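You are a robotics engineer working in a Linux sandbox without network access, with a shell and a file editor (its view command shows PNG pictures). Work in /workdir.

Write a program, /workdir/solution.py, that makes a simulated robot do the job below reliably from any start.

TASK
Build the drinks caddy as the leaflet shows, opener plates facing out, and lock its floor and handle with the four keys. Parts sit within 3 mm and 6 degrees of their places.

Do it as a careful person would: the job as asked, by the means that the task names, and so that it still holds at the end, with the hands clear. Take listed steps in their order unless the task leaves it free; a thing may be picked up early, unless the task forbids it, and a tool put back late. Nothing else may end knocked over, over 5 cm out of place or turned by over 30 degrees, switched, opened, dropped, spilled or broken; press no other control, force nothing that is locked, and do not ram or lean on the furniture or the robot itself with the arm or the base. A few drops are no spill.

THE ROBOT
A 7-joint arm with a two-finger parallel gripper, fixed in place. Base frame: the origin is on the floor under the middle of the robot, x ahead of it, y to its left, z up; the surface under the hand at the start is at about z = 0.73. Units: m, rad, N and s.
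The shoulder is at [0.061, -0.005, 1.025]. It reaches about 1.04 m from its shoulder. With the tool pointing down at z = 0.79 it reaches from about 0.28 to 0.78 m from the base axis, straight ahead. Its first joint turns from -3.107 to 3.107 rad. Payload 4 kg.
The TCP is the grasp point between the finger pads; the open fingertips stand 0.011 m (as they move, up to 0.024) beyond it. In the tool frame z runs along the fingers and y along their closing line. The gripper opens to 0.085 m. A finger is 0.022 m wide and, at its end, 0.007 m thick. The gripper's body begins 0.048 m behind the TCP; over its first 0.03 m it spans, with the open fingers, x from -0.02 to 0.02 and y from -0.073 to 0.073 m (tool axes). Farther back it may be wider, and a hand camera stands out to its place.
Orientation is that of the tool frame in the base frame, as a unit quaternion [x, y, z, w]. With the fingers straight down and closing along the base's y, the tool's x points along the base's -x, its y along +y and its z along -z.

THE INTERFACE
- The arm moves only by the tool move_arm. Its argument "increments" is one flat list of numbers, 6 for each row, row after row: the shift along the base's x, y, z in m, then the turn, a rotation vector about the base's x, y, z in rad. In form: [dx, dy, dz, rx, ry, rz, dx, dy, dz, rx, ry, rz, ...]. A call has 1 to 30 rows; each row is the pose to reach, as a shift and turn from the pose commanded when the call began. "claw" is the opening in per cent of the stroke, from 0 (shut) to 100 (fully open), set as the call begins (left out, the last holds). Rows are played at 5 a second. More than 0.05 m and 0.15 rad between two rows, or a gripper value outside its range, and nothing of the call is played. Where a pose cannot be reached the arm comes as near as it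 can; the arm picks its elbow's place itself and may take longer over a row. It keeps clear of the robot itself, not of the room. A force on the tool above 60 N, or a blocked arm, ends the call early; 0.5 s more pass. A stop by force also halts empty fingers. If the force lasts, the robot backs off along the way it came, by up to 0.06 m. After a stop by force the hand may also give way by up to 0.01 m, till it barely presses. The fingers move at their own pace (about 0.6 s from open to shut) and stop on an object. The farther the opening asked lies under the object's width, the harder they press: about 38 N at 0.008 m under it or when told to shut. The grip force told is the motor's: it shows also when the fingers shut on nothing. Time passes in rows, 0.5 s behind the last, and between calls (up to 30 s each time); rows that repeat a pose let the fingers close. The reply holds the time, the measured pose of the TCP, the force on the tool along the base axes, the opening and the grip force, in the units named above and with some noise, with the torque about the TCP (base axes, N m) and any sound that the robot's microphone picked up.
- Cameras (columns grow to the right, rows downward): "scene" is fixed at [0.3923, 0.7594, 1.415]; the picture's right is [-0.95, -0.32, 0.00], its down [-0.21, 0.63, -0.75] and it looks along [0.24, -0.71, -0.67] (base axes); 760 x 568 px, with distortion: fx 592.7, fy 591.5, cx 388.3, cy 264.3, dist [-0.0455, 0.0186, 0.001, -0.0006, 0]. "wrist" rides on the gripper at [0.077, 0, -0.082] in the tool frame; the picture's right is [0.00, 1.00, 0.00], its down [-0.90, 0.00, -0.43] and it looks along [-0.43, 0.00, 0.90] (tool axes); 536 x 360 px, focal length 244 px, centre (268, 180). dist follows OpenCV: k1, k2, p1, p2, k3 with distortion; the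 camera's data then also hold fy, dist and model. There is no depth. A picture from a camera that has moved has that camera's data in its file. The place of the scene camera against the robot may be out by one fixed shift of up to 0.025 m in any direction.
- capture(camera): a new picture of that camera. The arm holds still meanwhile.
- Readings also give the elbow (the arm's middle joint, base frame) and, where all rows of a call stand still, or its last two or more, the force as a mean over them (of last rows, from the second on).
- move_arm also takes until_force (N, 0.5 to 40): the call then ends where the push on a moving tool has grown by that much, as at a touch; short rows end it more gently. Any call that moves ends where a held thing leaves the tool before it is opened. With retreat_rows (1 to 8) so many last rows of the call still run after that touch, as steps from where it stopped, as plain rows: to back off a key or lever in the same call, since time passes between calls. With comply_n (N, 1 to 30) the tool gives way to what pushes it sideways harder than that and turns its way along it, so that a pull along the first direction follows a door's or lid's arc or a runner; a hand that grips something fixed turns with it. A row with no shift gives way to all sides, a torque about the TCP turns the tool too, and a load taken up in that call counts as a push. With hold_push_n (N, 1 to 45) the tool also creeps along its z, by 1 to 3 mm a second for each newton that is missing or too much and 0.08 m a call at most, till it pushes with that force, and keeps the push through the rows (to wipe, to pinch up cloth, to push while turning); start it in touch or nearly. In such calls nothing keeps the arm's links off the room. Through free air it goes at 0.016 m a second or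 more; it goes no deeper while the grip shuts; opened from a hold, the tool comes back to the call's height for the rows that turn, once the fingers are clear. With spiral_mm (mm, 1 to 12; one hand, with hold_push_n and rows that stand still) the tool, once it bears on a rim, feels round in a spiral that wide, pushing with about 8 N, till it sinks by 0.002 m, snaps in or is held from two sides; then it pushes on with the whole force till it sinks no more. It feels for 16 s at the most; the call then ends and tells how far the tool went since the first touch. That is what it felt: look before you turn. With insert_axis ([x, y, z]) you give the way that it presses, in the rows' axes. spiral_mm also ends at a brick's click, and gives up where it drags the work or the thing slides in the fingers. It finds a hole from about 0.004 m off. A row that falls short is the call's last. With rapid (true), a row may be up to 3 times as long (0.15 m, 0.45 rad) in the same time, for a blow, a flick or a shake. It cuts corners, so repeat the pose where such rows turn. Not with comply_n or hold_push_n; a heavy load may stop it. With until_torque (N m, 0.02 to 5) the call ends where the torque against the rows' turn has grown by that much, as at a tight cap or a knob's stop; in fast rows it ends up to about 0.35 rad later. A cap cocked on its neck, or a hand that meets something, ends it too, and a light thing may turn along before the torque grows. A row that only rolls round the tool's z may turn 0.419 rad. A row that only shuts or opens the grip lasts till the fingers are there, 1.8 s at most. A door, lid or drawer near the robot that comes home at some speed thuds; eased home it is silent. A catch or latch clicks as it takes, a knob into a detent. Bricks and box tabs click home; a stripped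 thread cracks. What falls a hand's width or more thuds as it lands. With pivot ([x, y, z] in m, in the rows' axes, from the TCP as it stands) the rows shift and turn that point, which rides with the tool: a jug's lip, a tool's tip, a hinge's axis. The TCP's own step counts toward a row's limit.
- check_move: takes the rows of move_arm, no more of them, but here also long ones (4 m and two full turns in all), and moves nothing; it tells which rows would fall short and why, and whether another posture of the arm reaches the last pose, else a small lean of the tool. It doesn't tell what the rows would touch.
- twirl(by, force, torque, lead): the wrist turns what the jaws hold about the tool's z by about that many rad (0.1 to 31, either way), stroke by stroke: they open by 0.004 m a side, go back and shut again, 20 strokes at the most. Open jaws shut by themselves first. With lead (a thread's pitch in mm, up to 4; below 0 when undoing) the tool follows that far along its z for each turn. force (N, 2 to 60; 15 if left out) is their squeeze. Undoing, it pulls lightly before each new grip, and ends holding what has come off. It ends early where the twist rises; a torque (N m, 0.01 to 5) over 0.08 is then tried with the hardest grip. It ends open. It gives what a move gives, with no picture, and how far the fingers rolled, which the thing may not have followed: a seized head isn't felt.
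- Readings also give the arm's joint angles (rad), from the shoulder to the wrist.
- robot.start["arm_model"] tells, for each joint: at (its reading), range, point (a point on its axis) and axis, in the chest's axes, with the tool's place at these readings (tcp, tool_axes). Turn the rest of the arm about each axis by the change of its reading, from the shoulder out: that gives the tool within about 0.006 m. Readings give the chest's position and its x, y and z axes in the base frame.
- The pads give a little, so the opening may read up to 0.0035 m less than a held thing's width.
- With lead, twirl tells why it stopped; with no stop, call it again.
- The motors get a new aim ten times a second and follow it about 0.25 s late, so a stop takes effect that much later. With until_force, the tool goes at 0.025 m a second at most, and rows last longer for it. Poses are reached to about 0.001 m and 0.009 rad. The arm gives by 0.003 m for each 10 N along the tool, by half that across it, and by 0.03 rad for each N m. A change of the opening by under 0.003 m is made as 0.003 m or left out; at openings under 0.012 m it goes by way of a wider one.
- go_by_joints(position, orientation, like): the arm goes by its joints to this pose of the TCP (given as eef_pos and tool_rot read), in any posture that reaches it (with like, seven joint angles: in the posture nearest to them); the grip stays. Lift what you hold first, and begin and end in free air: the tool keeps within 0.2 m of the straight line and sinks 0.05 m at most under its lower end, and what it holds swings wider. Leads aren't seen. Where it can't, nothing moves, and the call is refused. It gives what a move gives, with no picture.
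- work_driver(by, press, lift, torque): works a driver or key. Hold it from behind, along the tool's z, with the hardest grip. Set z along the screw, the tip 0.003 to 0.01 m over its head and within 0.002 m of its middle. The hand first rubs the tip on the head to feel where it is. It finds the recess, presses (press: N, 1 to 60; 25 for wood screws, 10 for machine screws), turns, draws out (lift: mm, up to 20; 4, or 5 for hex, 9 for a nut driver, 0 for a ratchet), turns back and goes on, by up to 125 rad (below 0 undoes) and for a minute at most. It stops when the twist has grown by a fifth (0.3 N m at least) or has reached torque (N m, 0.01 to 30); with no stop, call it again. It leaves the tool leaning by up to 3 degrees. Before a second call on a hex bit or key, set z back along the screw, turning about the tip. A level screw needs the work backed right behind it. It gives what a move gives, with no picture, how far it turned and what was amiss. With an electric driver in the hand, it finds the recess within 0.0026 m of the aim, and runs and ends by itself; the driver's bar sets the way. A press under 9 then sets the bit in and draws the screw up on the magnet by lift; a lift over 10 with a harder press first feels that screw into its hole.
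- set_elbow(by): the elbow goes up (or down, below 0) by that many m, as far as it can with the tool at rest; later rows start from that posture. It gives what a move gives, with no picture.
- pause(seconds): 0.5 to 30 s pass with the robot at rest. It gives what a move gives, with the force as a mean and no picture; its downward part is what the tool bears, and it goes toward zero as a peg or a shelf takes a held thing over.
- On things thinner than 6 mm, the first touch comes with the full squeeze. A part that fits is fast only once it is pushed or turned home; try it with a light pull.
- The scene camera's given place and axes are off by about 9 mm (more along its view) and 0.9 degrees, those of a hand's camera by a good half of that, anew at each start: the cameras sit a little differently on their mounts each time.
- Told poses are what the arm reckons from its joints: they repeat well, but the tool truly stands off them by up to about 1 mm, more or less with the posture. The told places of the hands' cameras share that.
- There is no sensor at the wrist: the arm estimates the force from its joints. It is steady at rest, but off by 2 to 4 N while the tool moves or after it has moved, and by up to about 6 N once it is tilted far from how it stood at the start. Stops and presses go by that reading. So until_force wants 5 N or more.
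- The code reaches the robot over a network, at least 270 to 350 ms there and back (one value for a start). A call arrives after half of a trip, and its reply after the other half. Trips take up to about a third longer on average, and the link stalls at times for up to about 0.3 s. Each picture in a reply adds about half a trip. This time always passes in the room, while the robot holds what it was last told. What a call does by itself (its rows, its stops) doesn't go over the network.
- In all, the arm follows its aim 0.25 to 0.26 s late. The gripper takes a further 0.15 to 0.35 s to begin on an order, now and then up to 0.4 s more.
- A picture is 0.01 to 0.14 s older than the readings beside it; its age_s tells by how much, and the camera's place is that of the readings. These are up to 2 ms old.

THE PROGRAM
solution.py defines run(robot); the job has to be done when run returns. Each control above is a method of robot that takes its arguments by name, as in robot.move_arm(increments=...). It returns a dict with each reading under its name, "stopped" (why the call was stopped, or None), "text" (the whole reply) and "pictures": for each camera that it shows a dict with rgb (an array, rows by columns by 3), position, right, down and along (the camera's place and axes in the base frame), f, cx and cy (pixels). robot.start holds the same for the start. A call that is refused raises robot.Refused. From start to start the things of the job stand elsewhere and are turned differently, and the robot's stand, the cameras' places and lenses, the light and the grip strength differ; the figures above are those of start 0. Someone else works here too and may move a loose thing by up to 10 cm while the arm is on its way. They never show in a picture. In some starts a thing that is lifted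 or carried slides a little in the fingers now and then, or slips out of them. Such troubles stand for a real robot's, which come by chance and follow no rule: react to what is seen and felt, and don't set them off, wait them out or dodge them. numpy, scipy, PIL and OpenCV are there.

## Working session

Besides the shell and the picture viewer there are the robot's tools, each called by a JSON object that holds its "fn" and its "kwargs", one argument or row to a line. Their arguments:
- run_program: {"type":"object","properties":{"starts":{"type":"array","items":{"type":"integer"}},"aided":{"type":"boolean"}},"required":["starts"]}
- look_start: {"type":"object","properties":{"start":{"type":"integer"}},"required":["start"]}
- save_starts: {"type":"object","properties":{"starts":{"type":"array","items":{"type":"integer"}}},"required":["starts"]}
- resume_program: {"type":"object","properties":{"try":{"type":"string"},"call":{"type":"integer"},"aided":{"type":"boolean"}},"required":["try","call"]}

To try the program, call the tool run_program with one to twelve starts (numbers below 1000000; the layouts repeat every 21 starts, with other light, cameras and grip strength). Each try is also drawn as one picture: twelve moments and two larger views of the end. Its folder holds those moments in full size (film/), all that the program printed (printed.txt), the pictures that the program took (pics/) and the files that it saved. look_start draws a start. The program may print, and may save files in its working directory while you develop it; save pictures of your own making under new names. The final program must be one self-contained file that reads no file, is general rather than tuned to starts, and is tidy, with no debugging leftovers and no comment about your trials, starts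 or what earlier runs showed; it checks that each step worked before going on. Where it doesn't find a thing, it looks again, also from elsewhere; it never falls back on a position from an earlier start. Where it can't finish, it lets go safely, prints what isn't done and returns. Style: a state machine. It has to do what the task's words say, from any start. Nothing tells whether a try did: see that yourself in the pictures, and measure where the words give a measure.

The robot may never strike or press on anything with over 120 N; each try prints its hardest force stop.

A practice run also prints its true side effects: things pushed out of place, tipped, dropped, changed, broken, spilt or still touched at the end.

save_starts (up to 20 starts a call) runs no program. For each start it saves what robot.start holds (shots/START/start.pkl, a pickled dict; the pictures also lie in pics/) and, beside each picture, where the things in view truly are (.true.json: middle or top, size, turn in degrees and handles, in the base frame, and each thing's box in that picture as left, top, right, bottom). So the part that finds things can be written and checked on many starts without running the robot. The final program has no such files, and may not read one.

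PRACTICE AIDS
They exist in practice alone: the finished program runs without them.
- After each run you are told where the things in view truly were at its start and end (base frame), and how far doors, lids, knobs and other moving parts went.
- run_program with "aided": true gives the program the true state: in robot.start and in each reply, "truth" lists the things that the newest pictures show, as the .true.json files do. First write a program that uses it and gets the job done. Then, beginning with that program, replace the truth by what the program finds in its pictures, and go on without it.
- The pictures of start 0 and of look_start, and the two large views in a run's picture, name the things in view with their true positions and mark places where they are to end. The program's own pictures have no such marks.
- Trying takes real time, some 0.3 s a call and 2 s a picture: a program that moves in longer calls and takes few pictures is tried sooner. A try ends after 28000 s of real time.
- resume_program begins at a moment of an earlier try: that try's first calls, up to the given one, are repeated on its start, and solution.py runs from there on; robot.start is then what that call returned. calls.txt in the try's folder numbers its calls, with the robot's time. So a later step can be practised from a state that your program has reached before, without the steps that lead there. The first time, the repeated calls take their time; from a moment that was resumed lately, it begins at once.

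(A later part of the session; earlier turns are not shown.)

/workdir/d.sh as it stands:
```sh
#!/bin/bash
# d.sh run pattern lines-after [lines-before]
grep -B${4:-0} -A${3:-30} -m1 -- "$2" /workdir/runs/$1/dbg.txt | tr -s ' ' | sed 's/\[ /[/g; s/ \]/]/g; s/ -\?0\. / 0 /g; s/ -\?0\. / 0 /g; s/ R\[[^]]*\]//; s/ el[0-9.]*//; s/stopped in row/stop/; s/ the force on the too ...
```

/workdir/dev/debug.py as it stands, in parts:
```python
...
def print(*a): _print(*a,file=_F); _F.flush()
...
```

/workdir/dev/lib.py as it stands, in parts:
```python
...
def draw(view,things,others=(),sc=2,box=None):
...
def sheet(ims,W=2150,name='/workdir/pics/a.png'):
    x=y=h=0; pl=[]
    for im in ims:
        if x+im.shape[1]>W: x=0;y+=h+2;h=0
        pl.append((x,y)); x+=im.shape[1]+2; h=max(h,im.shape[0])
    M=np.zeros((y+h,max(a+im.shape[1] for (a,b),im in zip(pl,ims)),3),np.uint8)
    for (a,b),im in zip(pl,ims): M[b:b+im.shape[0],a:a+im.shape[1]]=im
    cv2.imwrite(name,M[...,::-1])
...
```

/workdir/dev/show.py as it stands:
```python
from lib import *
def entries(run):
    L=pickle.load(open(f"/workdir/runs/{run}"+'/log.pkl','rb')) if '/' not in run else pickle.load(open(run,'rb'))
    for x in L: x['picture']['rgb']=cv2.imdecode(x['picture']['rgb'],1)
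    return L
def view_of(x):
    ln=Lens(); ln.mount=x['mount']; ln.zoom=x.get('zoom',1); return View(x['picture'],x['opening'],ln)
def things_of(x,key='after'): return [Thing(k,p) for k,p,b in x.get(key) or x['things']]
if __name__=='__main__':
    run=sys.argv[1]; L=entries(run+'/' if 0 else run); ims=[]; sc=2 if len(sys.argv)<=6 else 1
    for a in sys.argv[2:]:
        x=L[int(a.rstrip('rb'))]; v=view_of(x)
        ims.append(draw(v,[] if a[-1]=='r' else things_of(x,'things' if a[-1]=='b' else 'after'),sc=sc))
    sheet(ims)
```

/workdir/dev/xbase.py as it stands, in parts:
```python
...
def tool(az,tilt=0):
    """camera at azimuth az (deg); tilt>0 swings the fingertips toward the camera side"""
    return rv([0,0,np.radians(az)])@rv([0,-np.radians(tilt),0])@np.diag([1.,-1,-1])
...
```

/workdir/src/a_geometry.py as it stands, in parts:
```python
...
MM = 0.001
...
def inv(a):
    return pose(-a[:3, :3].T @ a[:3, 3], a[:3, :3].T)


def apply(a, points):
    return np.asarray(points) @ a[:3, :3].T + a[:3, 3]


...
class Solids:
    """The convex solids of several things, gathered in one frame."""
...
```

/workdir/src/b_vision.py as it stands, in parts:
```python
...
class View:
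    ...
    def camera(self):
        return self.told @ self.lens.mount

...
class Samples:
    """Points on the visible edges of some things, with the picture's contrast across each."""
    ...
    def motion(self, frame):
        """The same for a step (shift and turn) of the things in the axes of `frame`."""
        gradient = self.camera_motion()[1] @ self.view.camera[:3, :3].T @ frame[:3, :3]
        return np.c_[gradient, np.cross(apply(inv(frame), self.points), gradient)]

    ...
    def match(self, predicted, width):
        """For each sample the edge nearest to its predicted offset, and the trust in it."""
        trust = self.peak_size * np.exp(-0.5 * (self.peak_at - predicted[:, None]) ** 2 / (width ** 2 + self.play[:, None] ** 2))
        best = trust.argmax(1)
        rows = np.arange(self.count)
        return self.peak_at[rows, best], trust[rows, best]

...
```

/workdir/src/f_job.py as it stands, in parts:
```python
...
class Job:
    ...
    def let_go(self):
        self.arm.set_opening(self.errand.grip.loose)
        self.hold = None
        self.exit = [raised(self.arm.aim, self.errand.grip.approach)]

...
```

View /workdir/pics/a.png

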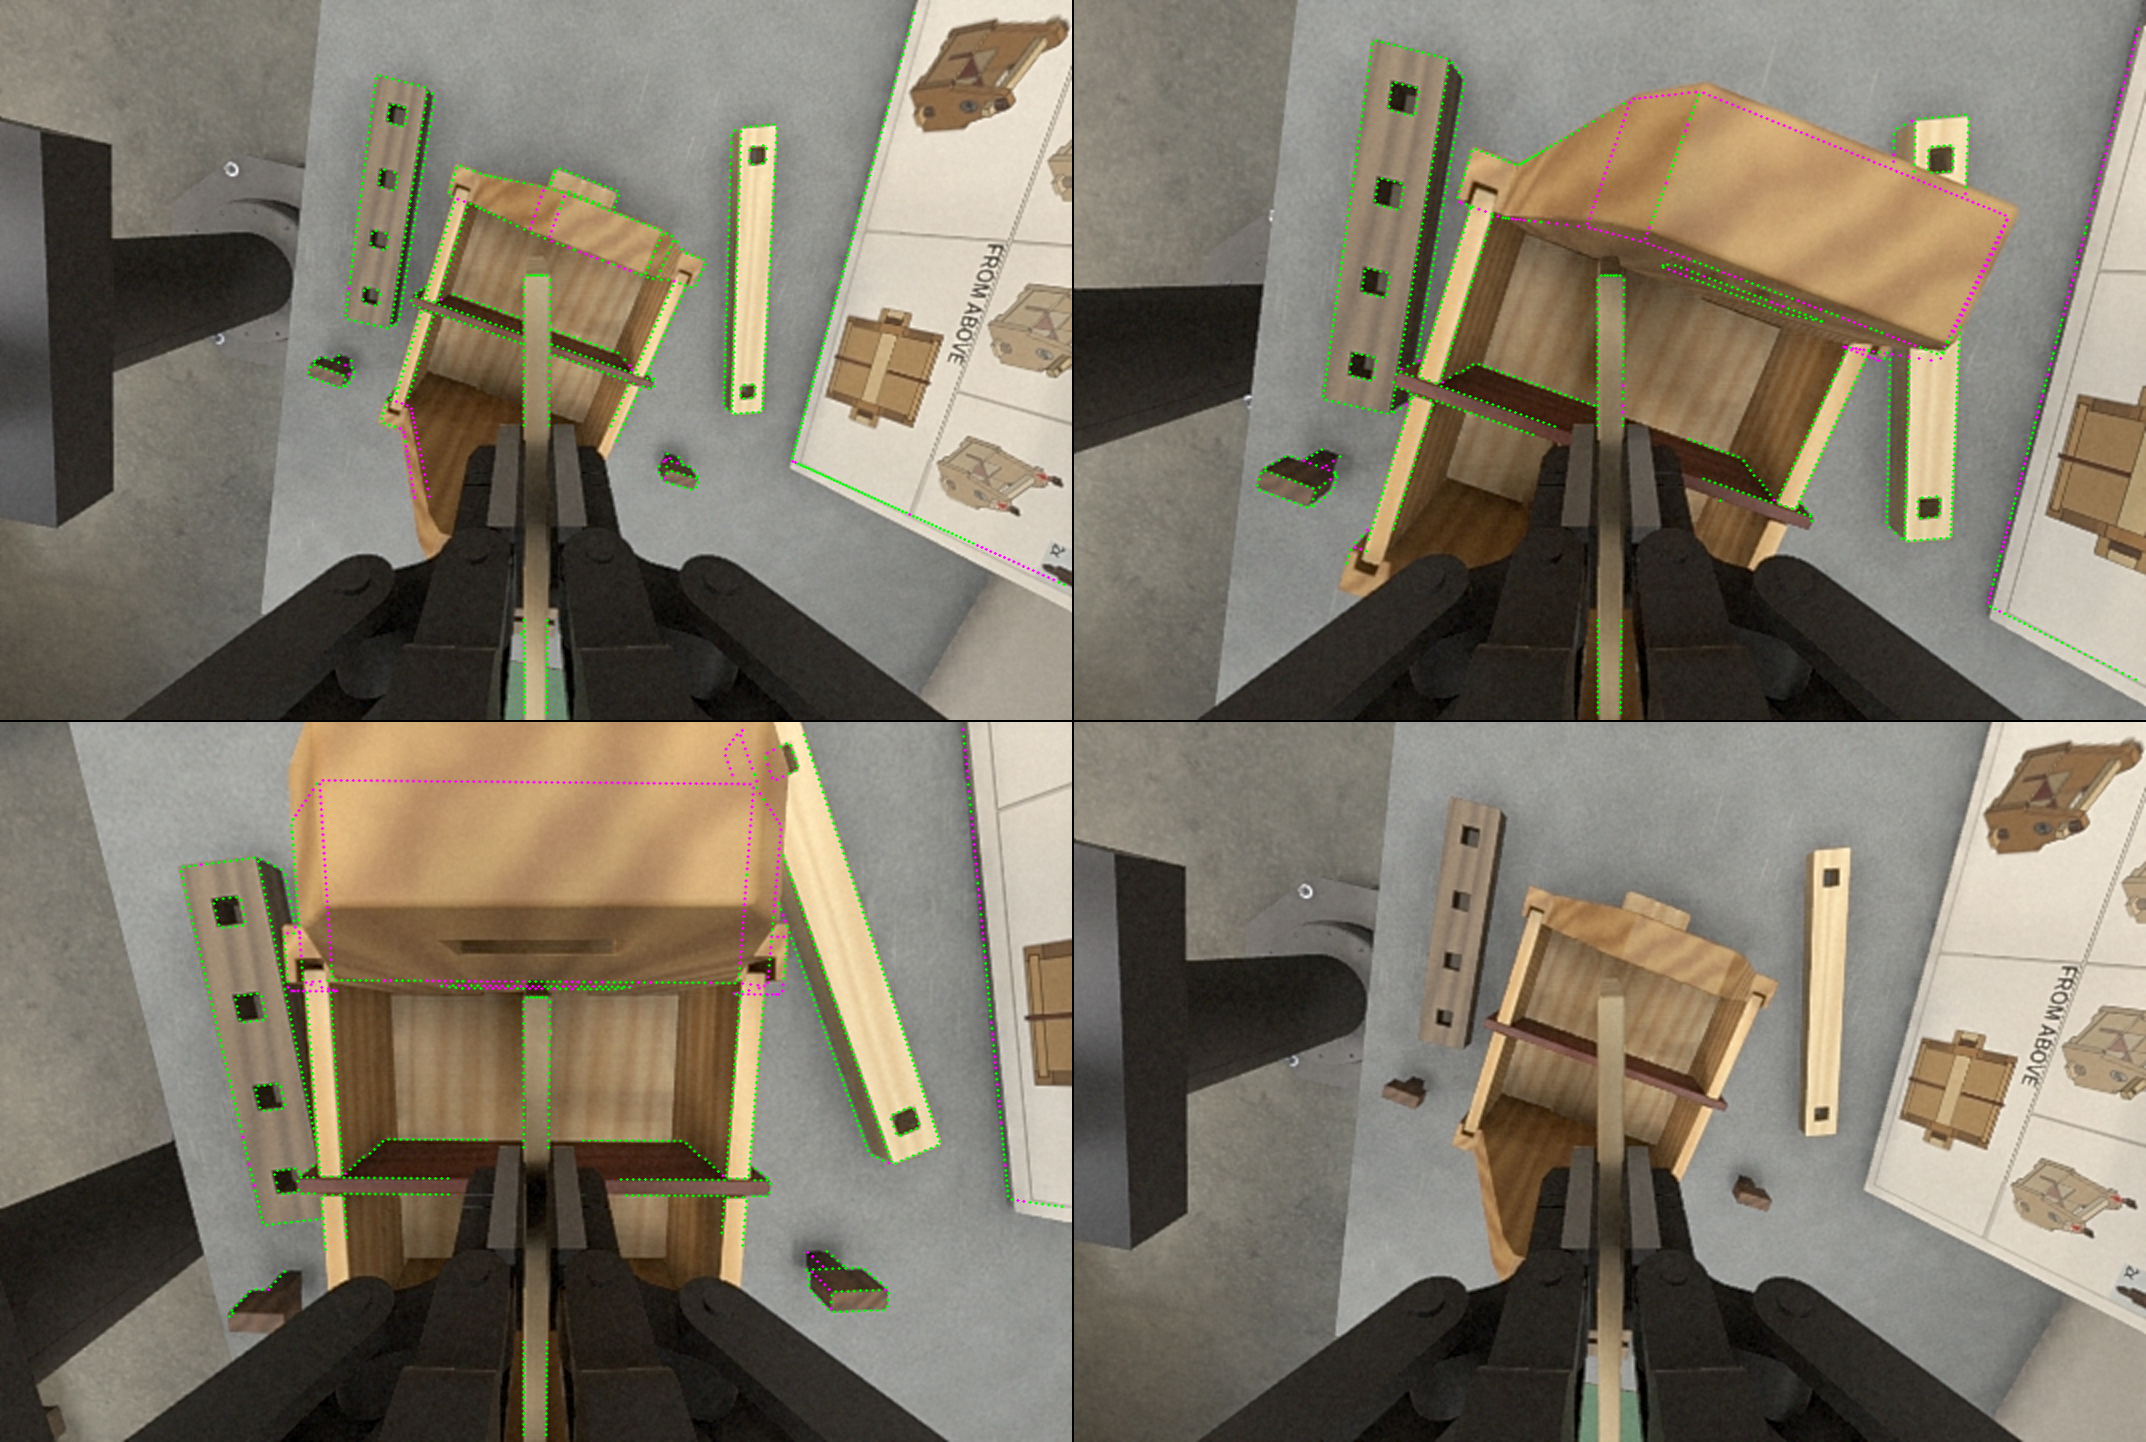

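```bash
cd /workdir; ./d.sh 023_start137 "== right handle key" 175 12 | cut -c1-150
```

```text
choose
gauge
[388] 822s m2 [-14.2 -10.1 49.6 -0.0 -0.2 0.0] -> [0.597, 0.3117, 1.0345] F[-1.0, 1.8, -1.3] w36.7 
[389] 824s m1 [0. 0 0 0 0 0.] c35 -> [0.5971, 0.3115, 1.0343] F[-1.3, 1.0, -0.4] w30.0 
[390] 827s m13 [-18.8 -107.8 -0.0 28.5 -26.9 -86.7] -> [0.5785, 0.2037, 1.0346] F[-1.9, 1.8, -2.2] w30.0 
[391] picture 90
truth floor [0.614, 0.204, 0.742] -89.0 t0: end[78, 0, 0]/0/t0 end[-77, 0, 0]/-180/t0 handle[1, 0, 172]/-180/t0 key[93, -1, 168]/-180/t0
refit floor x9 score 0.9 n504 off [-0.6 -0.5 0.7 -0.0 0 -0.0]
refit handle x2 score 0.9 n160 off [-1.0 -0.5 -1.3 0 0 -0.1]
short -0.5
truth floor [0.614, 0.204, 0.742] -89.0 t0: end[78, 0, 0]/0/t0 side[0, 72, 24]/-90/t0 cross divider[1, 0, 48]/-180/t0 end[-77, 0, 0]/-180/t0 side[1, -
choose
== right handle key: key at [0.736, 0.382, 0.7] merit 5.3 grip [14.5 0 49.7] z [-0.3 0 -0.9]
[392] 830s m1 [0. 0 0 0 0 0.] c49 -> [0.579, 0.204, 1.0346] F[-2.2, 1.4, -2.2] w42.0 
[393] 836s m22 [107.7 154.8 0.0 -63.1 9.0 150.3] -> [0.6865, 0.3578, 1.0339] F[-2.4, 1.4, 0.5] w42.0 
[394] 838s m5 [36.3 27.4 -214.6 0.0 -0.0 0.0] -> [0.7227, 0.3867, 0.8193] F[-1.8, 2.5, -1.0] w42.0 
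[395] picture 91
refit key x1 score 0.9 n75 off [0.8 0.0 -0.0 0 0 -1.2]
[396] 839s m1 [-0.7 0.2 0.1 0.0 0.0 -1.2] -> [0.7223, 0.387, 0.8198] F[-0.7, 1.5, -0.5] w42.0 
[397] 840s m1 [-0.1 -0.1 -0.0 0 0 -0.] -> [0.7217, 0.3866, 0.8199] F[-0.2, 0.6, -0.6] w42.0 
take
[398] 843s m8 [0. 0 -40. 0 0 0.] u12 -> [0.722, 0.3858, 0.7] F[-0.8, 0.8, -2.0] w42.0 
[399] 845s m1 [0. 0 0 0 0 0.] c0 -> [0.7219, 0.386, 0.7805] F[-0.8, 1.0, -2.1] w27.9 
lift
[400] 846s m3 [0. 0 35. 0 0 0.] -> [0.7215, 0.3863, 0.8154] F[-1.7, 2.7, -0.9] w27.9 
carry
[401] 849s m8 [-34.3 -25.5 211.5 -0.0 0.0 0.0] -> [0.687, 0.3611, 1.0263] F[-0.6, 3.2, -0.6] w27.9 
[402] 856s m30 [-63.0 -245.6 0.0 -14.4 -5.0 136.2] -> [0.6245, 0.1151, 1.026] F[-0.8, 1.4, -1.8] w27.9 
[403] 857s m4 [-8.4 -32.7 0.1 3.4 11.6 -27.6] -> [0.6156, 0.0822, 1.0263] F[-1.3, 2.2, 0.0] w27.9 
[404] picture 92
slid? 0.9 0.9 [-2.1 -0.0 1.0 0.0 0.1 0.]
refit_hold key x1 score 0.9 n70 off [-0.0 -0.0 -0.0 0.0 0 -0.]
[405] 859s m2 [-0.0 0.0 -39.9 0.0 0 -0.0] -> [0.616, 0.0824, 0.9868] F[-1.4, 1.0, 0.1] w27.9 
align
[406] picture 93
truth floor [0.614, 0.204, 0.742] -89.0 t0: end[78, 0, 0]/0/t0 end[-77, 0, 0]/-180/t0 handle[1, 0, 172]/-180/t0 key[93, -1, 168]/-180/t0 key[-106, 0, 
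slid? 0.9 0.9 [-2.3 0.0 1.2 -0.0 -0.0 -0.]
refit_hold key x1 score 0.9 n70 off [-0. 0.0 0.0 0 0.0 -0.]
refit floor x11 score 0.9 n572 off [-1.2 -0.2 -0.6 0.0 -0.0 -0.1]
riders 0.7 79 [-0.2 -0.0 -0.0 0 0 0.0]
[407] 861s m1 [-0.2 12.5 -12.0 0.0 -0.0 -0.1] -> [0.6159, 0.0953, 0.9743] F[-1.0, 0.7, 1.0] w27.9 
[408] picture 94
truth floor [0.614, 0.204, 0.742] -89.0 t0: end[78, 0, 0]/0/t0 end[-77, 0, 0]/-180/t0 handle[1, 0, 172]/-180/t0 key[93, -1, 168]/-180/t0 key[-93, 0, 1
slid? 0.9 0.9 [-0.5 0.0 0.2 -0.0 0.8 -0.]
refit_hold key x1 score 0.9 n70 off [0.0 0.0 0.0 -0.0 0.0 -0.]
refit floor x11 score 0.9 n613 off [-0.0 0.0 -0.7 0 -0.0 -0.0]
riders 0.8 97 [-1.8 0.0 -0.2 0 0.0 0.]
[409] 862s m1 [-0.1 -1.8 0.1 0 0 -0.] -> [0.6158, 0.0931, 0.9746] F[-0.4, 0.9, 0.7] w27.9 
insert
[410] 865s m15 [0. 0 -29. 0 0 0.] u15 -> [0.6165, 0.0935, 0.9697] F[-1.8, 1.0, 1.2] w27.9 stop 10: force
gone [4.7] of 22.5
!! retry the right handle key does not go in
[411] 866s m1 [-0.8 -0.3 4.8 -0.4 0.3 0.0] -> [0.6143, 0.0923, 0.9749] F[-0.7, 0.5, -0.5] w27.9 
[412] 868s m1 [0.4 0.2 -0.1 0.1 -0.0 0.0] -> [0.6152, 0.0935, 0.9744] F[-1.0, 0.3, -0.4] w27.9 
align
[413] picture 95
truth floor [0.614, 0.204, 0.742] -89.0 t0: end[78, 0, 0]/0/t0 end[-77, 0, 0]/-180/t0 handle[0, 0, 172]/-180/t0 key[93, 0, 168]/-180/t0 key[-95, 1, 19
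slid? 0.7 0.8 [-1.3 0.1 -0.0 -0.0 1.9 0.]
refit_hold key x1 score 0.7 n70 off [-0.0 0.1 -0.1 -0.0 0 -0.]
refit floor x11 score 0.9 n608 off [-0.0 0.2 -0.5 0.0 -0.0 0.]
riders 0.9 99 [-0.4 -0.0 -0.2 0 0.0 0.0]
[414] 869s m1 [0.0 -0.7 -0.1 0.1 -0.1 -0.0] -> [0.6155, 0.0922, 0.9743] F[-0.9, 0.8, 0.4] w27.9 
insert
[415] 876s m30 [0.0 -1.9 -6.1 0 0 0.] u15 -> [0.6148, 0.0914, 0.9695] F[-1.8, 0.6, 4.8] w27.9 
[416] 881s m22 [0.2 1.6 -9.2 -0.0 -0.0 -0.0] u15 -> [0.6161, 0.0921, 0.9694] F[-4.1, -0.2, 16.1] w27.9 
!! retry the right handle key does not go in
[417] 882s m2 [0. 0 15. 0 0 -0.] -> [0.6155, 0.0915, 0.974] F[-0.8, 1.6, -1.5] w27.9 
[418] 884s m1 [0.0 0.2 0.1 0.0 0.0 0.0] -> [0.6157, 0.0917, 0.9739] F[-0.9, 1.6, -1.5] w27.9 
align
[419] picture 96
truth floor [0.614, 0.204, 0.742] -89.0 t0: end[78, 0, 0]/0/t0 end[-77, 0, 0]/-180/t0 handle[0, 0, 172]/-180/t0 key[93, -1, 168]/-180/t0 key[-97, 0, 1
slid? 0.9 0.8 [-1.8 0.0 0.4 -0.0 1.8 0.0]
refit_hold key x1 score 0.9 n69 off [-0.0 0.0 -0.1 -0.0 0.0 0.]
refit floor x11 score 0.9 n606 off [0.0 -0.2 -0.4 0.0 0 0.0]
riders 0.9 87 [2.3 -0.1 -0.1 0.0 0 0.0]
[420] 885s m1 [0.4 4.0 0.0 0 0 0.] -> [0.6155, 0.0966, 0.9735] F[-1.3, 1.5, -0.1] w27.9 
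[421] picture 97
truth floor [0.614, 0.204, 0.742] -89.0 t0: end[78, 0, 0]/0/t0 end[-77, 0, 0]/-180/t0 handle[0, 0, 172]/-180/t0 key[93, -1, 168]/-180/t0 key[-92, 0, 1
slid? 0.9 0.8 [-1.9 0.1 0.6 -0.0 1.9 0.0]
refit_hold key x1 score 0.9 n68 off [-0.0 0.1 -0.0 -0.0 0.0 -0.]
refit floor x11 score 0.9 n617 off [-0.0 0.1 -0.5 0 -0.0 0.]
riders 0.9 98 [-2.1 0.0 -0.2 0 0.0 -0.]
[422] 887s m1 [0.1 -2.3 0.1 0 0 -0.] -> [0.616, 0.0933, 0.9741] F[-0.8, -0.1, 1.2] w27.9 
insert
[423] 894s m30 [0.0 -1.9 -6.1 0 0 -0.] u15 -> [0.6156, 0.0933, 0.9697] F[0.1, 0.9, 3.3] w27.9 
[424] 899s m22 [-0.0 1.9 -8.9 0 0 0.] u15 -> [0.6164, 0.094, 0.9692] F[-2.9, -0.3, 15.1] w27.9 
!! retry the right handle key does not go in
[425] 900s m1 [-0.4 -0.1 4.9 -0.3 0.3 -0.0] -> [0.6165, 0.0944, 0.9694] F[-0.9, 0.5, 9.5] w27.9 
[426] 901s m1 [0. 0 0 0 0 0.] -> [0.6165, 0.0944, 0.9694] F[-0.9, 0.6, 9.5] w27.9 
align
[427] picture 98
truth floor [0.614, 0.204, 0.742] -89.0 t0: end[78, 0, 0]/0/t0 end[-77, 0, 0]/-180/t0 handle[0, 0, 172]/-180/t0 key[93, 0, 169]/-180/t0 key[-94, -1, 1
slid? 0.9 0.9 [-1.2 -0.1 0.3 0.0 1.9 0.0]
refit_hold key x1 score 0.9 n68 off [-0.0 -0.1 -0.0 0.0 0.0 0.0]
refit floor x11 score 0.9 n618 off [0.1 -0.1 -0.2 0.0 -0.0 0.0]
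riders 0.8 101 [-0.5 -0.0 -0.2 0 0.0 0.0]
[428] 903s m1 [0.2 -2.7 -0.0 0.1 -0.0 0.0] -> [0.6166, 0.0925, 0.9696] F[-0.8, 1.9, 9.8] w27.9 
[429] 904s m1 [-0.2 0.0 0.0 0 0 0.] -> [0.6166, 0.0925, 0.9696] F[-1.0, 1.7, 9.7] w27.9 
[430] picture 99
truth floor [0.614, 0.204, 0.742] -89.0 t0: end[77, 0, 0]/0/t1 end[-78, 0, 0]/-180/t1 handle[-2, 0, 172]/-180/t0 key[91, 0, 169]/-180/t0 key[-96, -1, 
slid? 0.8 0.9 [-1.2 -0.0 0.3 0 1.9 0.0]
refit_hold key x1 score 0.8 n69 off [-0.0 -0.0 -0.0 0.0 0.0 0.0]
refit floor x11 score 0.9 n604 off [-0.0 0.1 -0.9 0.0 -0.0 0.]
riders 0.8 92 [-1.6 0.0 -0.0 0 0 0.0]
[431] 906s m1 [0.0 -1.8 -0.0 0.0 0.0 0.0] -> [0.6166, 0.0915, 0.9696] F[-1.1, 2.1, 9.9] w27.9 
[432] 907s m1 [-0.1 -0.0 0 0 0 0.] -> [0.6168, 0.0913, 0.9696] F[-2.0, 1.9, 10.0] w27.9 
[433] picture 100
truth floor [0.614, 0.204, 0.742] -89.0 t0: end[77, 0, 0]/0/t1 end[-78, 0, 0]/-180/t1 handle[-3, 0, 172]/-180/t0 key[90, 0, 169]/-180/t0 key[-97, -1, 
slid? 0.8 0.8 [-1.2 -0.0 0.4 0 1.8 0.0]
refit_hold key x1 score 0.8 n69 off [-0.0 -0.0 -0.0 0.0 0.0 0.0]
refit floor x11 score 0.9 n607 off [0.0 -0.1 -1.0 0.0 -0.0 -0.0]
riders 0.8 91 [-1.0 -0.0 -0.0 0 0 0.0]
[434] 909s m1 [0.3 -1.0 -0.0 0.0 0.0 -0.0] -> [0.6168, 0.0902, 0.9695] F[-1.1, 2.6, 8.9] w27.9 
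[435] 910s m1 [-0.1 0.0 0 0 0 -0.] -> [0.6168, 0.0901, 0.9695] F[-1.1, 2.3, 9.0] w27.9 
[436] picture 101
truth floor [0.614, 0.204, 0.742] -89.0 t0: end[76, 0, 0]/0/t1 end[-79, 0, 0]/-180/t1 handle[-4, 0, 172]/-180/t0 key[89, 0, 169]/-180/t1 key[-99, -1, 
slid? 0.8 0.9 [-0.7 -0.0 0.1 -0.0 1.8 0.0]
refit_hold key x1 score 0.8 n69 off [-0.0 0 -0.0 0 0.0 0.]
refit floor x11 score 0.9 n607 off [-0.0 0.4 -1. 0 0 0.0]
riders 0.9 93 [-0.8 0 -0.0 0 0 0.0]
insert
[437] 917s m30 [0.0 -1.9 -6.1 0 0 0.] u15 -> [0.6164, 0.0892, 0.9692] F[-2.9, 2.5, 14.8] w27.9 
[438] 922s m22 [-0.0 1.9 -8.9 0 0 0.] u15 -> [0.6171, 0.0905, 0.9652] F[-1.4, 1.5, 24.8] w27.9 
!! retry the right handle key does not go in
[439] 924s m2 [0. 0 15. 0 0 0.] -> [0.6165, 0.0887, 0.9658] F[-0.5, 1.6, 3.1] w27.9 
[440] 925s m1 [0. 0 0 0 0 0.] -> [0.6163, 0.0888, 0.9658] F[-0.9, 1.6, 3.1] w27.9 
align
[441] picture 102
truth floor [0.614, 0.204, 0.742] -89.0 t0: end[76, 1, 0]/0/t1 end[-78, 0, 0]/-180/t1 handle[-4, 0, 172]/-180/t0 key[89, 0, 169]/-180/t1 key[-100, 0, 
slid? 0.4 0.8 [-0.7 -0.0 -4.1 0 3.6 0.0]
refit_hold key x1 score 0.8 n69 off [-0.7 -0.0 -4.1 0 3.6 0.0]
refit floor x11 score 0.9 n594 off [-0.3 -0.4 -1.0 -0.0 -0.0 -0.1]
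riders 0.9 89 [2.0 0.0 -0.0 0 0 0.0]
!! retry the key keeps sliding in the fingers
reseat
[442] 927s m2 [0.2 0.3 31.7 -0.3 0.0 -0.4] -> [0.6158, 0.0885, 0.9956] F[-1.8, 0.8, 0.6] w27.9 
!! trouble in reseat : the arm did not get to its pose (None)
recover
[443] 928s m1 [0. 0 0 0 0 0.] c0 -> [0.616, 0.0885, 0.9958] F[-1.7, 1.1, 0.9] w27.9 
[444] 930s m3 [0.4 0.0 -29.7 0.4 -0.6 -0.0] -> [0.6159, 0.0888, 0.9662] F[0.0, 0.7, 1.1] w27.9 
search
[445] 931s m3 [-0.2 0.1 78.4 0.0 -0.2 -0.0] -> [0.616, 0.0888, 1.0439] F[-2.0, 0.2, 0.1] w27.9 
[446] 934s m13 [-170.7 61.2 0.1 -35.6 -35.3 84.3] -> [0.4447, 0.1503, 1.045] F[-1.8, 2.4, -0.4] w27.9 
?? tusk key is 16 mm off the model: [0.453, 0.151, 1.017] yaw -1.0 tilt 49
[447] picture 103
truth floor [0.614, 0.204, 0.742] -89.0 t0: end[78, 1, 0]/0/t0 end[-77, 0, 0]/-180/t0 handle[0, 0, 172]/-180/t0 key[93, 0, 168]/-180/t0
[448] 938s m11 [0.1 -320.0 0.3 -0.1 0.0 0.0] -> [0.445, -0.1708, 1.0449] F[-3.0, 2.2, 0.5] w27.9 
?? tusk key is 16 mm off the model: [0.453, -0.17, 1.017] yaw 0.0 tilt 48
[449] picture 104
truth floor [0.614, 0.204, 0.742] -89.0 t0: end[78, 1, 0]/0/t0 end[-77, 0, 0]/-180/t0 handle[0, 0, 172]/-180/t0 key[93, 0, 168]/-180/t0
[450] 942s m7 [180.0 0.2 -0.1 -0.0 -0.0 0.0] -> [0.6252, -0.1711, 1.0455] F[-1.8, 0.7, -1.6] w27.9 
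[451] 943s m1 [-0.0 0.3 -0.6 -0.0 -0.0 0.0] -> [0.6243, -0.1702, 1.0448] F[-2.7, 1.3, -1.4] w27.9 
?? tusk key is 16 mm off the model: [0.632, -0.17, 1.017] yaw 0.0 tilt 48
[452] picture 105
truth floor [0.614, 0.204, 0.742] -89.0 t0: end[78, 1, 0]/0/t0 end[-77, 0, 0]/-180/t0 handle[0, 0, 172]/-180/t0 key[93, 0, 168]/-180/t0
[453] 947s m11 [0.2 320.0 0.5 -0.0 -0.0 0.0] -> [0.6257, 0.1498, 1.0454] F[-3.4, 1.6, -0.4] w27.9 
[454] 948s m1 [-0.1 0.0 -0.7 -0.0 -0.0 -0.0] -> [0.6254, 0.1501, 1.0442] F[-2.1, 2.3, 0.6] w27.9 
?? tusk key is 16 mm off the model: [0.633, 0.151, 1.016] yaw 0.0 tilt 49
[455] picture 106
truth floor [0.614, 0.204, 0.742] -89.0 t0: end[78, 1, 0]/0/t0 end[-77, 0, 0]/-180/t0 handle[0, 0, 172]/-180/t0 key[93, 0, 168]/-180/t0 key[-53, -18, 
[456] 951s m11 [-40.0 299.9 0.0 -0.0 -0.0 -0.0] -> [0.5851, 0.4503, 1.0442] F[-2.6, -0.4, -2.3] w27.9 
?? tusk key is 17 mm off the model: [0.592, 0.451, 1.016] yaw 0.0 tilt 49
[457] picture 107
truth floor [0.614, 0.204, 0.742] -89.0 t0: end[78, 1, 0]/0/t0 end[-77, 0, 0]/-180/t0 handle[0, 0, 172]/-180/t0 key[93, 0, 168]/-180/t0
[458] 954s m6 [-159.9 19.9 0.1 0.0 -0.0 -0.0] -> [0.4255, 0.4703, 1.0447] F[-2.1, 0.6, 0.5] w27.9 
?? tusk key is 17 mm off the model: [0.433, 0.471, 1.016] yaw 0.0 tilt 49
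[459] picture 108
truth floor [0.614, 0.204, 0.742] -89.0 t0: end[78, 1, 0]/0/t0 end[-77, 0, 0]/-180/t0 handle[0, 0, 172]/-180/t0 key[93, 0, 168]/-180/t0
list_things
stock [('key', 2, [0.45, 0.47, 1.004])]
reseat
[460] 962s m19 [-8.0 47.4 0.0 -59.6 21.6 129.3] -> [0.4177, 0.5177, 1.0438] F[-2.9, -0.6, -1.8] w27.9 
[461] picture 109
truth floor [0.614, 0.204, 0.742] -89.0 t0: end[78, 1, 0]/0/t0 end[-77, 0, 0]/-180/t0 handle[0, 0, 172]/-180/t0 key[93, 0, 168]/-180/t0
slid? 0.9 0.9 [-2.0 -0.0 0.6 0.0 -1.1 0.]
refit_hold key x1 score 0.9 n70 off [-0.0 -0.1 -0.1 0.0 -0.0 0.0]
[462] 965s m8 [6.2 14.6 -237.4 0.0 -0.0 0.0] -> [0.4241, 0.5324, 0.8074] F[-1.7, 2.0, 0.8] w27.9 
[463] 971s m30 [0. 0 -41.8 0 0 0.] u7 -> [0.4239, 0.5329, 0.7751] F[-1.2, 2.4, 1.1] w27.9 stop 23: force
[464] 972s m1 [0. 0 0 0 0 0.] c43 -> [0.4239, 0.5329, 0.775] F[-1.3, 2.5, 0.3] w36.7 
[465] picture 110
truth floor [0.614, 0.204, 0.742] -89.0 t0: end[78, 1, 0]/0/t0 end[-77, 0, 0]/-180/t0 handle[0, 0, 172]/-180/t0 key[93, 0, 168]/-180/t0
refit key x1 score 0.9 n101 off [-0.6 -0.1 0.0 0 0 1.5]
[466] 974s m1 [1.2 -1.3 4.6 2.3 2.9 1.4] -> [0.4251, 0.5313, 0.7795] F[-0.6, 0.6, 0.5] w36.7 
[467] 975s m1 [0. 0 0 0 0 0.] c0 -> [0.425, 0.5313, 0.7799] F[-0.9, 0.9, 0.4] w27.9 
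lift
[468] 977s m3 [0. 0 35. 0 0 -0.] -> [0.4249, 0.5315, 0.8151] F[-1.1, 2.5, -1.3] w27.9 
carry
[469] 979s m8 [-1.3 -2.5 211.2 0 0 0.0] -> [0.4237, 0.5286, 1.0246] F[-2.2, 1.3, -1.0] w27.9 
```

```bash
cd /workdir/dev; cat > z.py <<'E'
from show import *
run=sys.argv[1]; L=entries(run); box=tuple(map(int,sys.argv[2].split(','))); sc=int(sys.argv[3]); ims=[]
for a in sys.argv[4:]:
    x=L[int(a.rstrip('rb'))]; v=view_of(x)
    ims.append(draw(v,[] if a[-1]=='r' else things_of(x,'things' if a[-1]=='b' else 'after'),sc=sc,box=box))
sheet(ims)
E
python z.py 023_start137 178,60,358,260 4 93r 94r 96r 93 94 96; grep -h -A0 "riders" ../runs/023*/dbg.txt | awk '{print $2,$3,$4,$5}' | tr -d '[' | awk '{printf "%s/%s/%s  ", $1,$2,$3}'
```

```text
0.98/77/-0.76  //  0.82/100/0.18  //  0.78/97/-0.68  //  0.91/101/1.55  //  0.98/85/-1.15  //  0.82/106/-0.11  //  0.78/96/0.16  //  0.89/117/1.41  //  0.98/84/-0.64  //  0.84/104/-0.23  //  0.82/94/1.84  //  0.8/113/0.33  //  0.98/81/-0.84  //  0.83/104/-0.  //  0.83/75/1.98  //  0.8/81/-2.02  //  0.94/94/1.65  //  0.98/89/-0.95  //  0.98/88/-0.23  //  0.82/106/-0.13  //  0.78/97/2.49  //  0.93/114/-0.1  //  0.98/81/-0.66  //  0.86/99/-0.45  //  0.81/88/1.07  //  0.74/88/1.15  //  0.89/113/-0.32  //  0.89/85/-0.39  //  0.83/103/-0.46  //  0.93/93/0.23  //  0.91/104/0.39  //  0.98/83/0.29  //  0.78/104/-0.21  //  0.78/79/-0.24  //  0.86/97/-1.81  //  0.9/99/-0.42  //  0.96/87/2.37  //  0.9/98/-2.16  //  0.86/101/-0.54  //  0.84/92/-1.65  //  0.84/91/-1.02  //  0.9/93/-0.87  //  0.98/89/2.07  //  0.86/72/2.83  //  0.86/95/-0.25  
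```

View /workdir/pics/a.png

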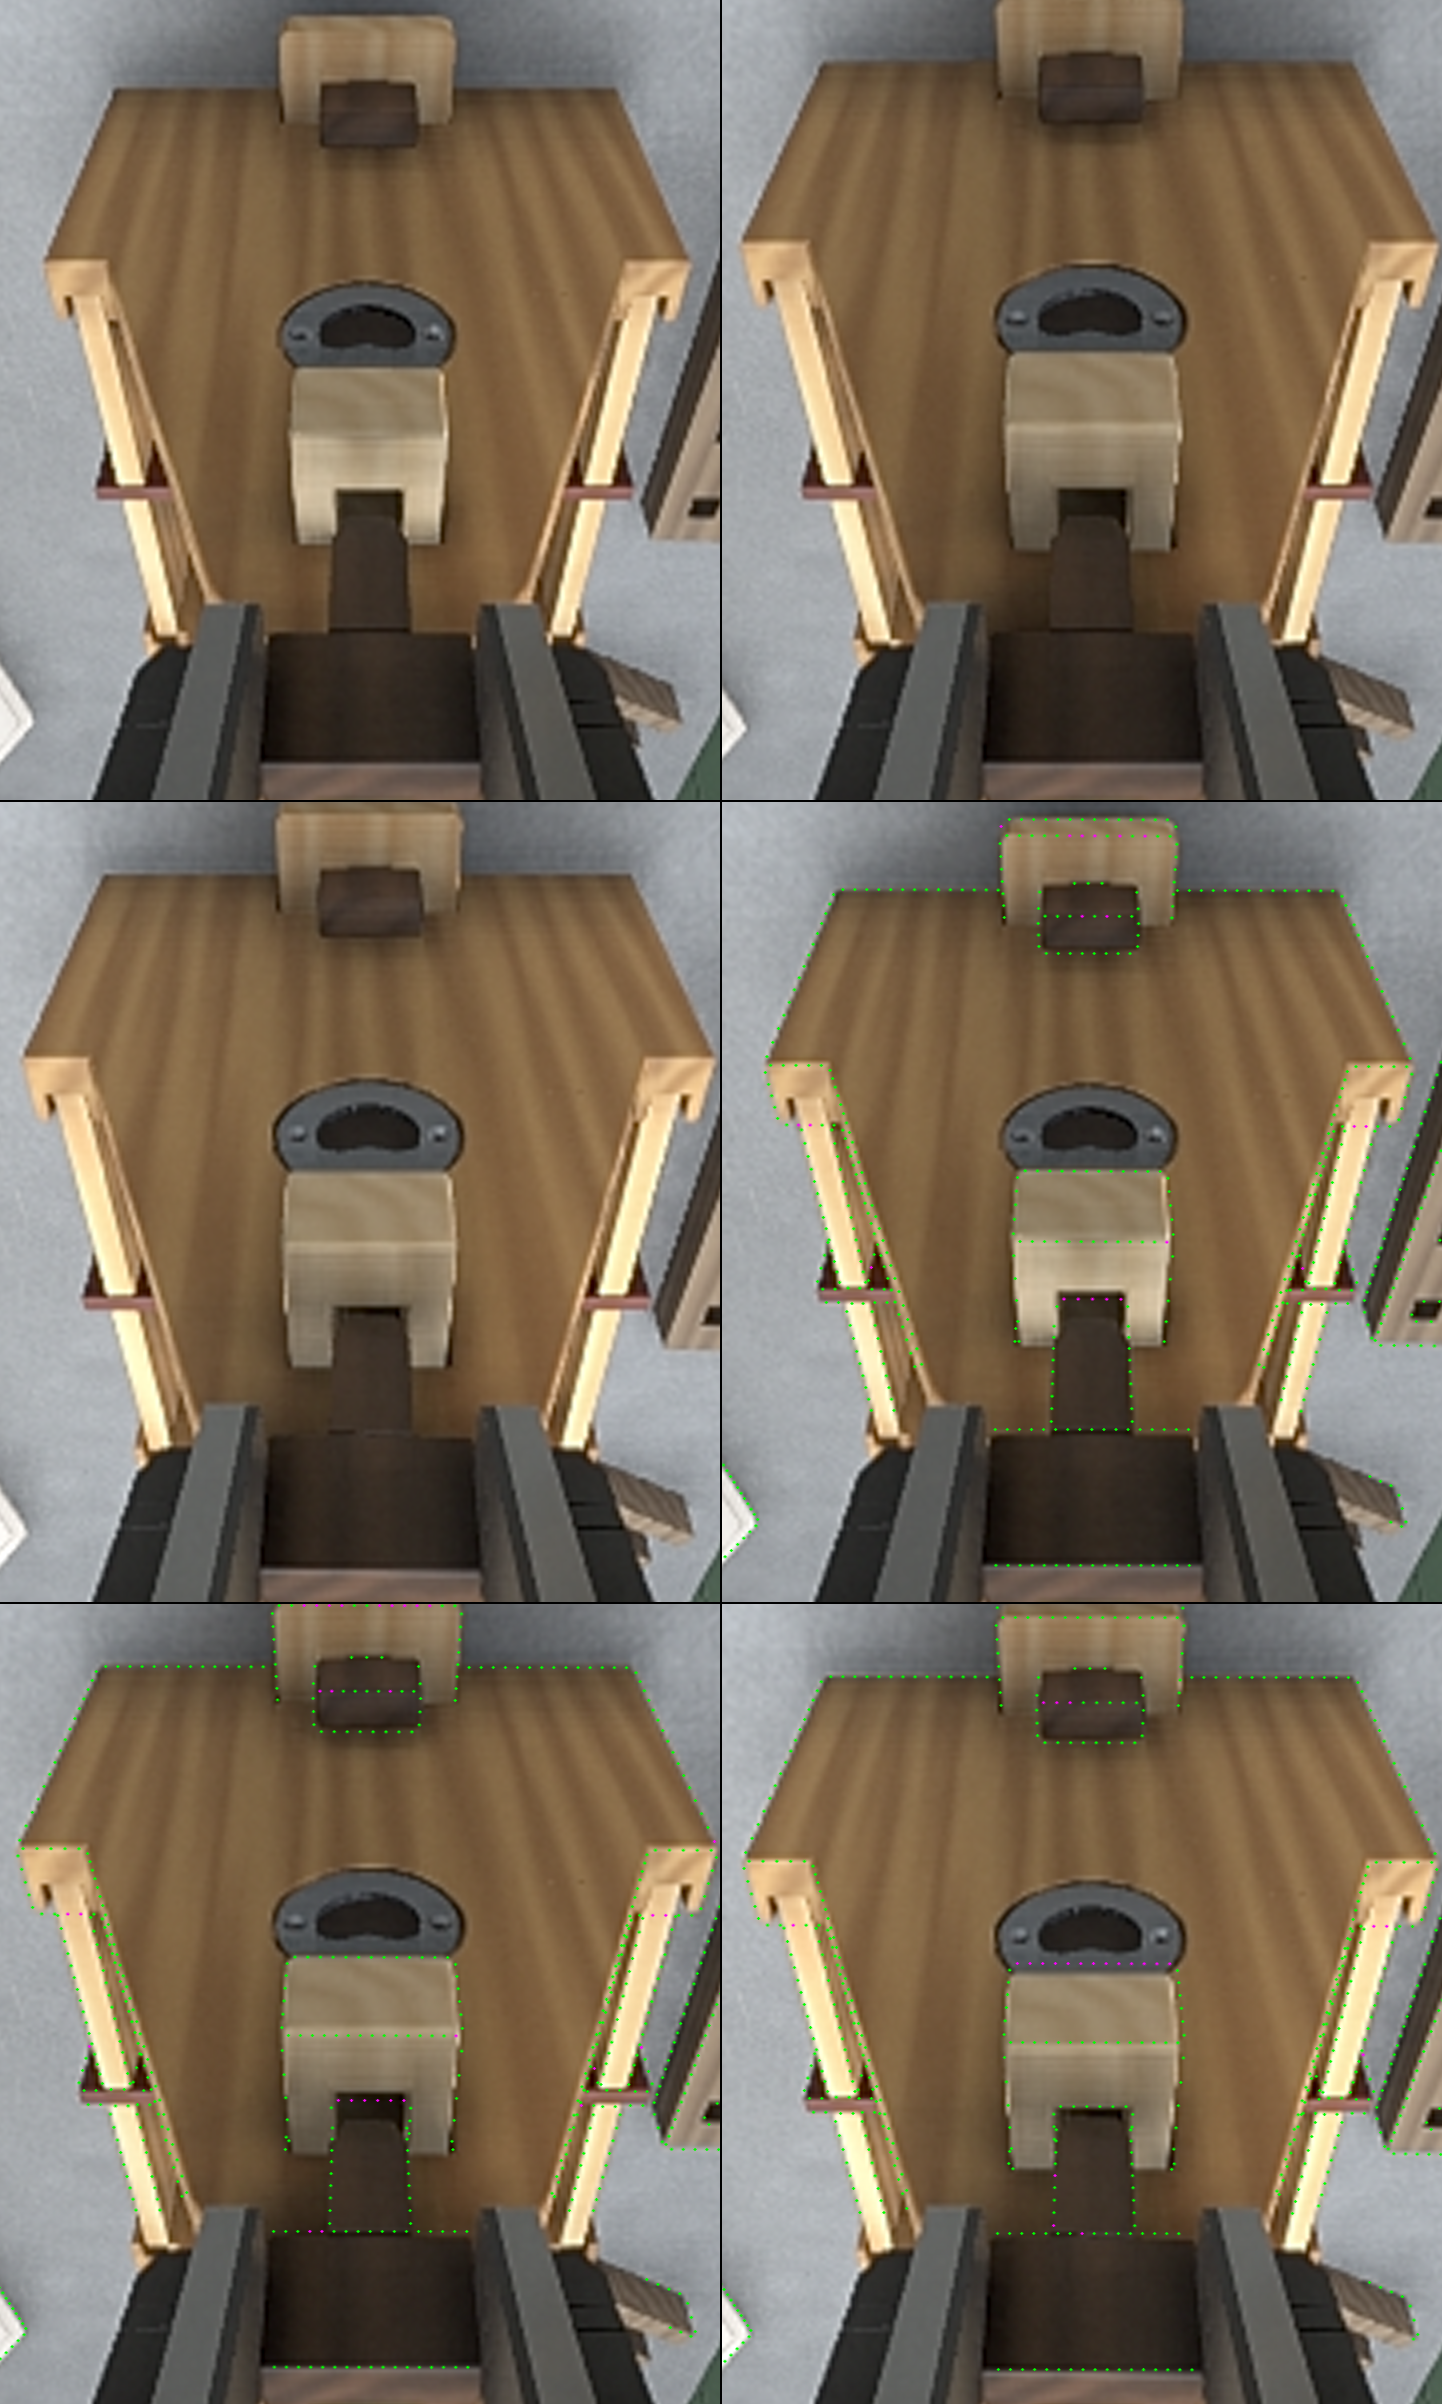

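```bash
cd /workdir/dev; cat > h1.py <<'E'
from show import *
import collections
acc=collections.defaultdict(list)
for d in sorted(glob.glob('/workdir/runs/023*')):
    L=entries(d+'/log.pkl')
    for i,x in enumerate(L):
        if not x['seat'] or 'handle' not in x['seat'] or x['state'] not in('approach','align','gauge','check'): continue
        if x['state']=='align' and 'key' not in x['seat']: continue
        if x['state']=='approach' and 'key' in x['seat']: continue
        v=view_of(x); T=things_of(x)
        if x['hold'] is not None: T[x['part']].place=v.tool@x['hold']
        h=[t for t in T if t.kind=='handle'][0]
        g=Samples(v,[h],Solids([t for t in T if t is not h]),4,2.0)
        if not g.count: continue
        P=apply(inv(h.place),g.points)/MM; M=g.motion(h.place)*MM
        off,tr=g.match(np.zeros(g.count),2.5); eye=apply(inv(h.place),v.camera[:3,3])/MM
        for s in(1,-1):
            def ed(X,z):
                m=(abs(P[:,0]*s-X)<0.05)&(abs(P[:,2]-z)<0.05)&(abs(P[:,1])<(12 if X>110 else 5.5))&(tr>0.1)&(abs(M[:,0])>0.5)
                return np.median(off[m]/M[m,0])*s if m.sum()>2 else np.nan
            def sd(Y):
                m=(abs(P[:,0]*s-92.5)<5.5)&(abs(P[:,2]-18)<0.05)&(abs(P[:,1]-Y)<0.05)&(tr>0.1)&(abs(M[:,1])>0.5)
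                return np.median(off[m]/M[m,1]) if m.sum()>2 else np.nan
            r=[ed(112,18),ed(112,0),ed(98.6,18),ed(86.4,18),sd(6.1)-sd(-6.1),sd(13)-sd(-13)]
            ang=np.degrees(np.arctan2(eye[0]*s-92,eye[2]-18))
            if np.isfinite(r[0]) and np.isfinite(r[2]): acc[(x['state'],'key' in x['seat'],int(round(ang/15))*15)].append([r[1]-r[0],r[2]-r[0],r[3]-r[0],r[4],r[5],np.linalg.norm(eye-(92*s,0,18))])
import warnings; warnings.simplefilter('ignore')
for k in sorted(acc): print(k,len(acc[k]),np.nanmedian(acc[k],0),np.nanstd(acc[k],0))
E
python h1.py
```

```text
('align', True, 45) 32 [ -0.72   1.02    nan   0.28  -0.5  156.31] [1.19 0.64  nan 0.36 0.21 8.86]
('approach', False, -45) 13 [   nan   0.61   0.04   0.4   -0.56 210.38] [  nan  0.21  0.19  0.13  0.1  10.  ]
('approach', False, -30) 3 [   nan   0.48   0.1    0.21  -0.25 195.64] [ nan 0.18 0.12 0.12 0.22 1.06]
('approach', False, 0) 7 [   nan   0.8   -0.01   0.59  -0.27 145.24] [ nan 0.13 0.16 0.19 0.08 2.5 ]
('approach', False, 15) 1 [ -0.05   0.01   0.02   0.43  -0.62 146.  ] [0. 0. 0. 0. 0. 0.]
('check', False, -45) 5 [   nan   0.6    0.26   0.23  -0.44 211.09] [ nan 0.21 0.15 0.14 0.07 2.76]
('check', False, -30) 3 [   nan   0.39   0.15   0.18  -0.32 196.69] [ nan 0.15 0.08 0.16 0.06 0.46]
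('check', True, 45) 9 [ -0.82   1.08    nan    nan    nan 175.54] [0.44 1.71  nan  nan  nan 2.67]
('gauge', False, -30) 13 [   nan   0.99    nan    nan  -0.83 238.95] [ nan 0.21  nan  nan 0.14 2.46]
('gauge', False, -15) 9 [   nan   1.09    nan    nan  -0.57 237.65] [ nan 0.18  nan  nan 0.   2.25]
('gauge', True, -30) 6 [   nan   1.2     nan    nan    nan 238.67] [ nan 0.18  nan  nan  nan 1.69]
('gauge', True, -15) 2 [   nan   1.54    nan    nan    nan 234.72] [ nan 0.22  nan  nan  nan 3.01]
```

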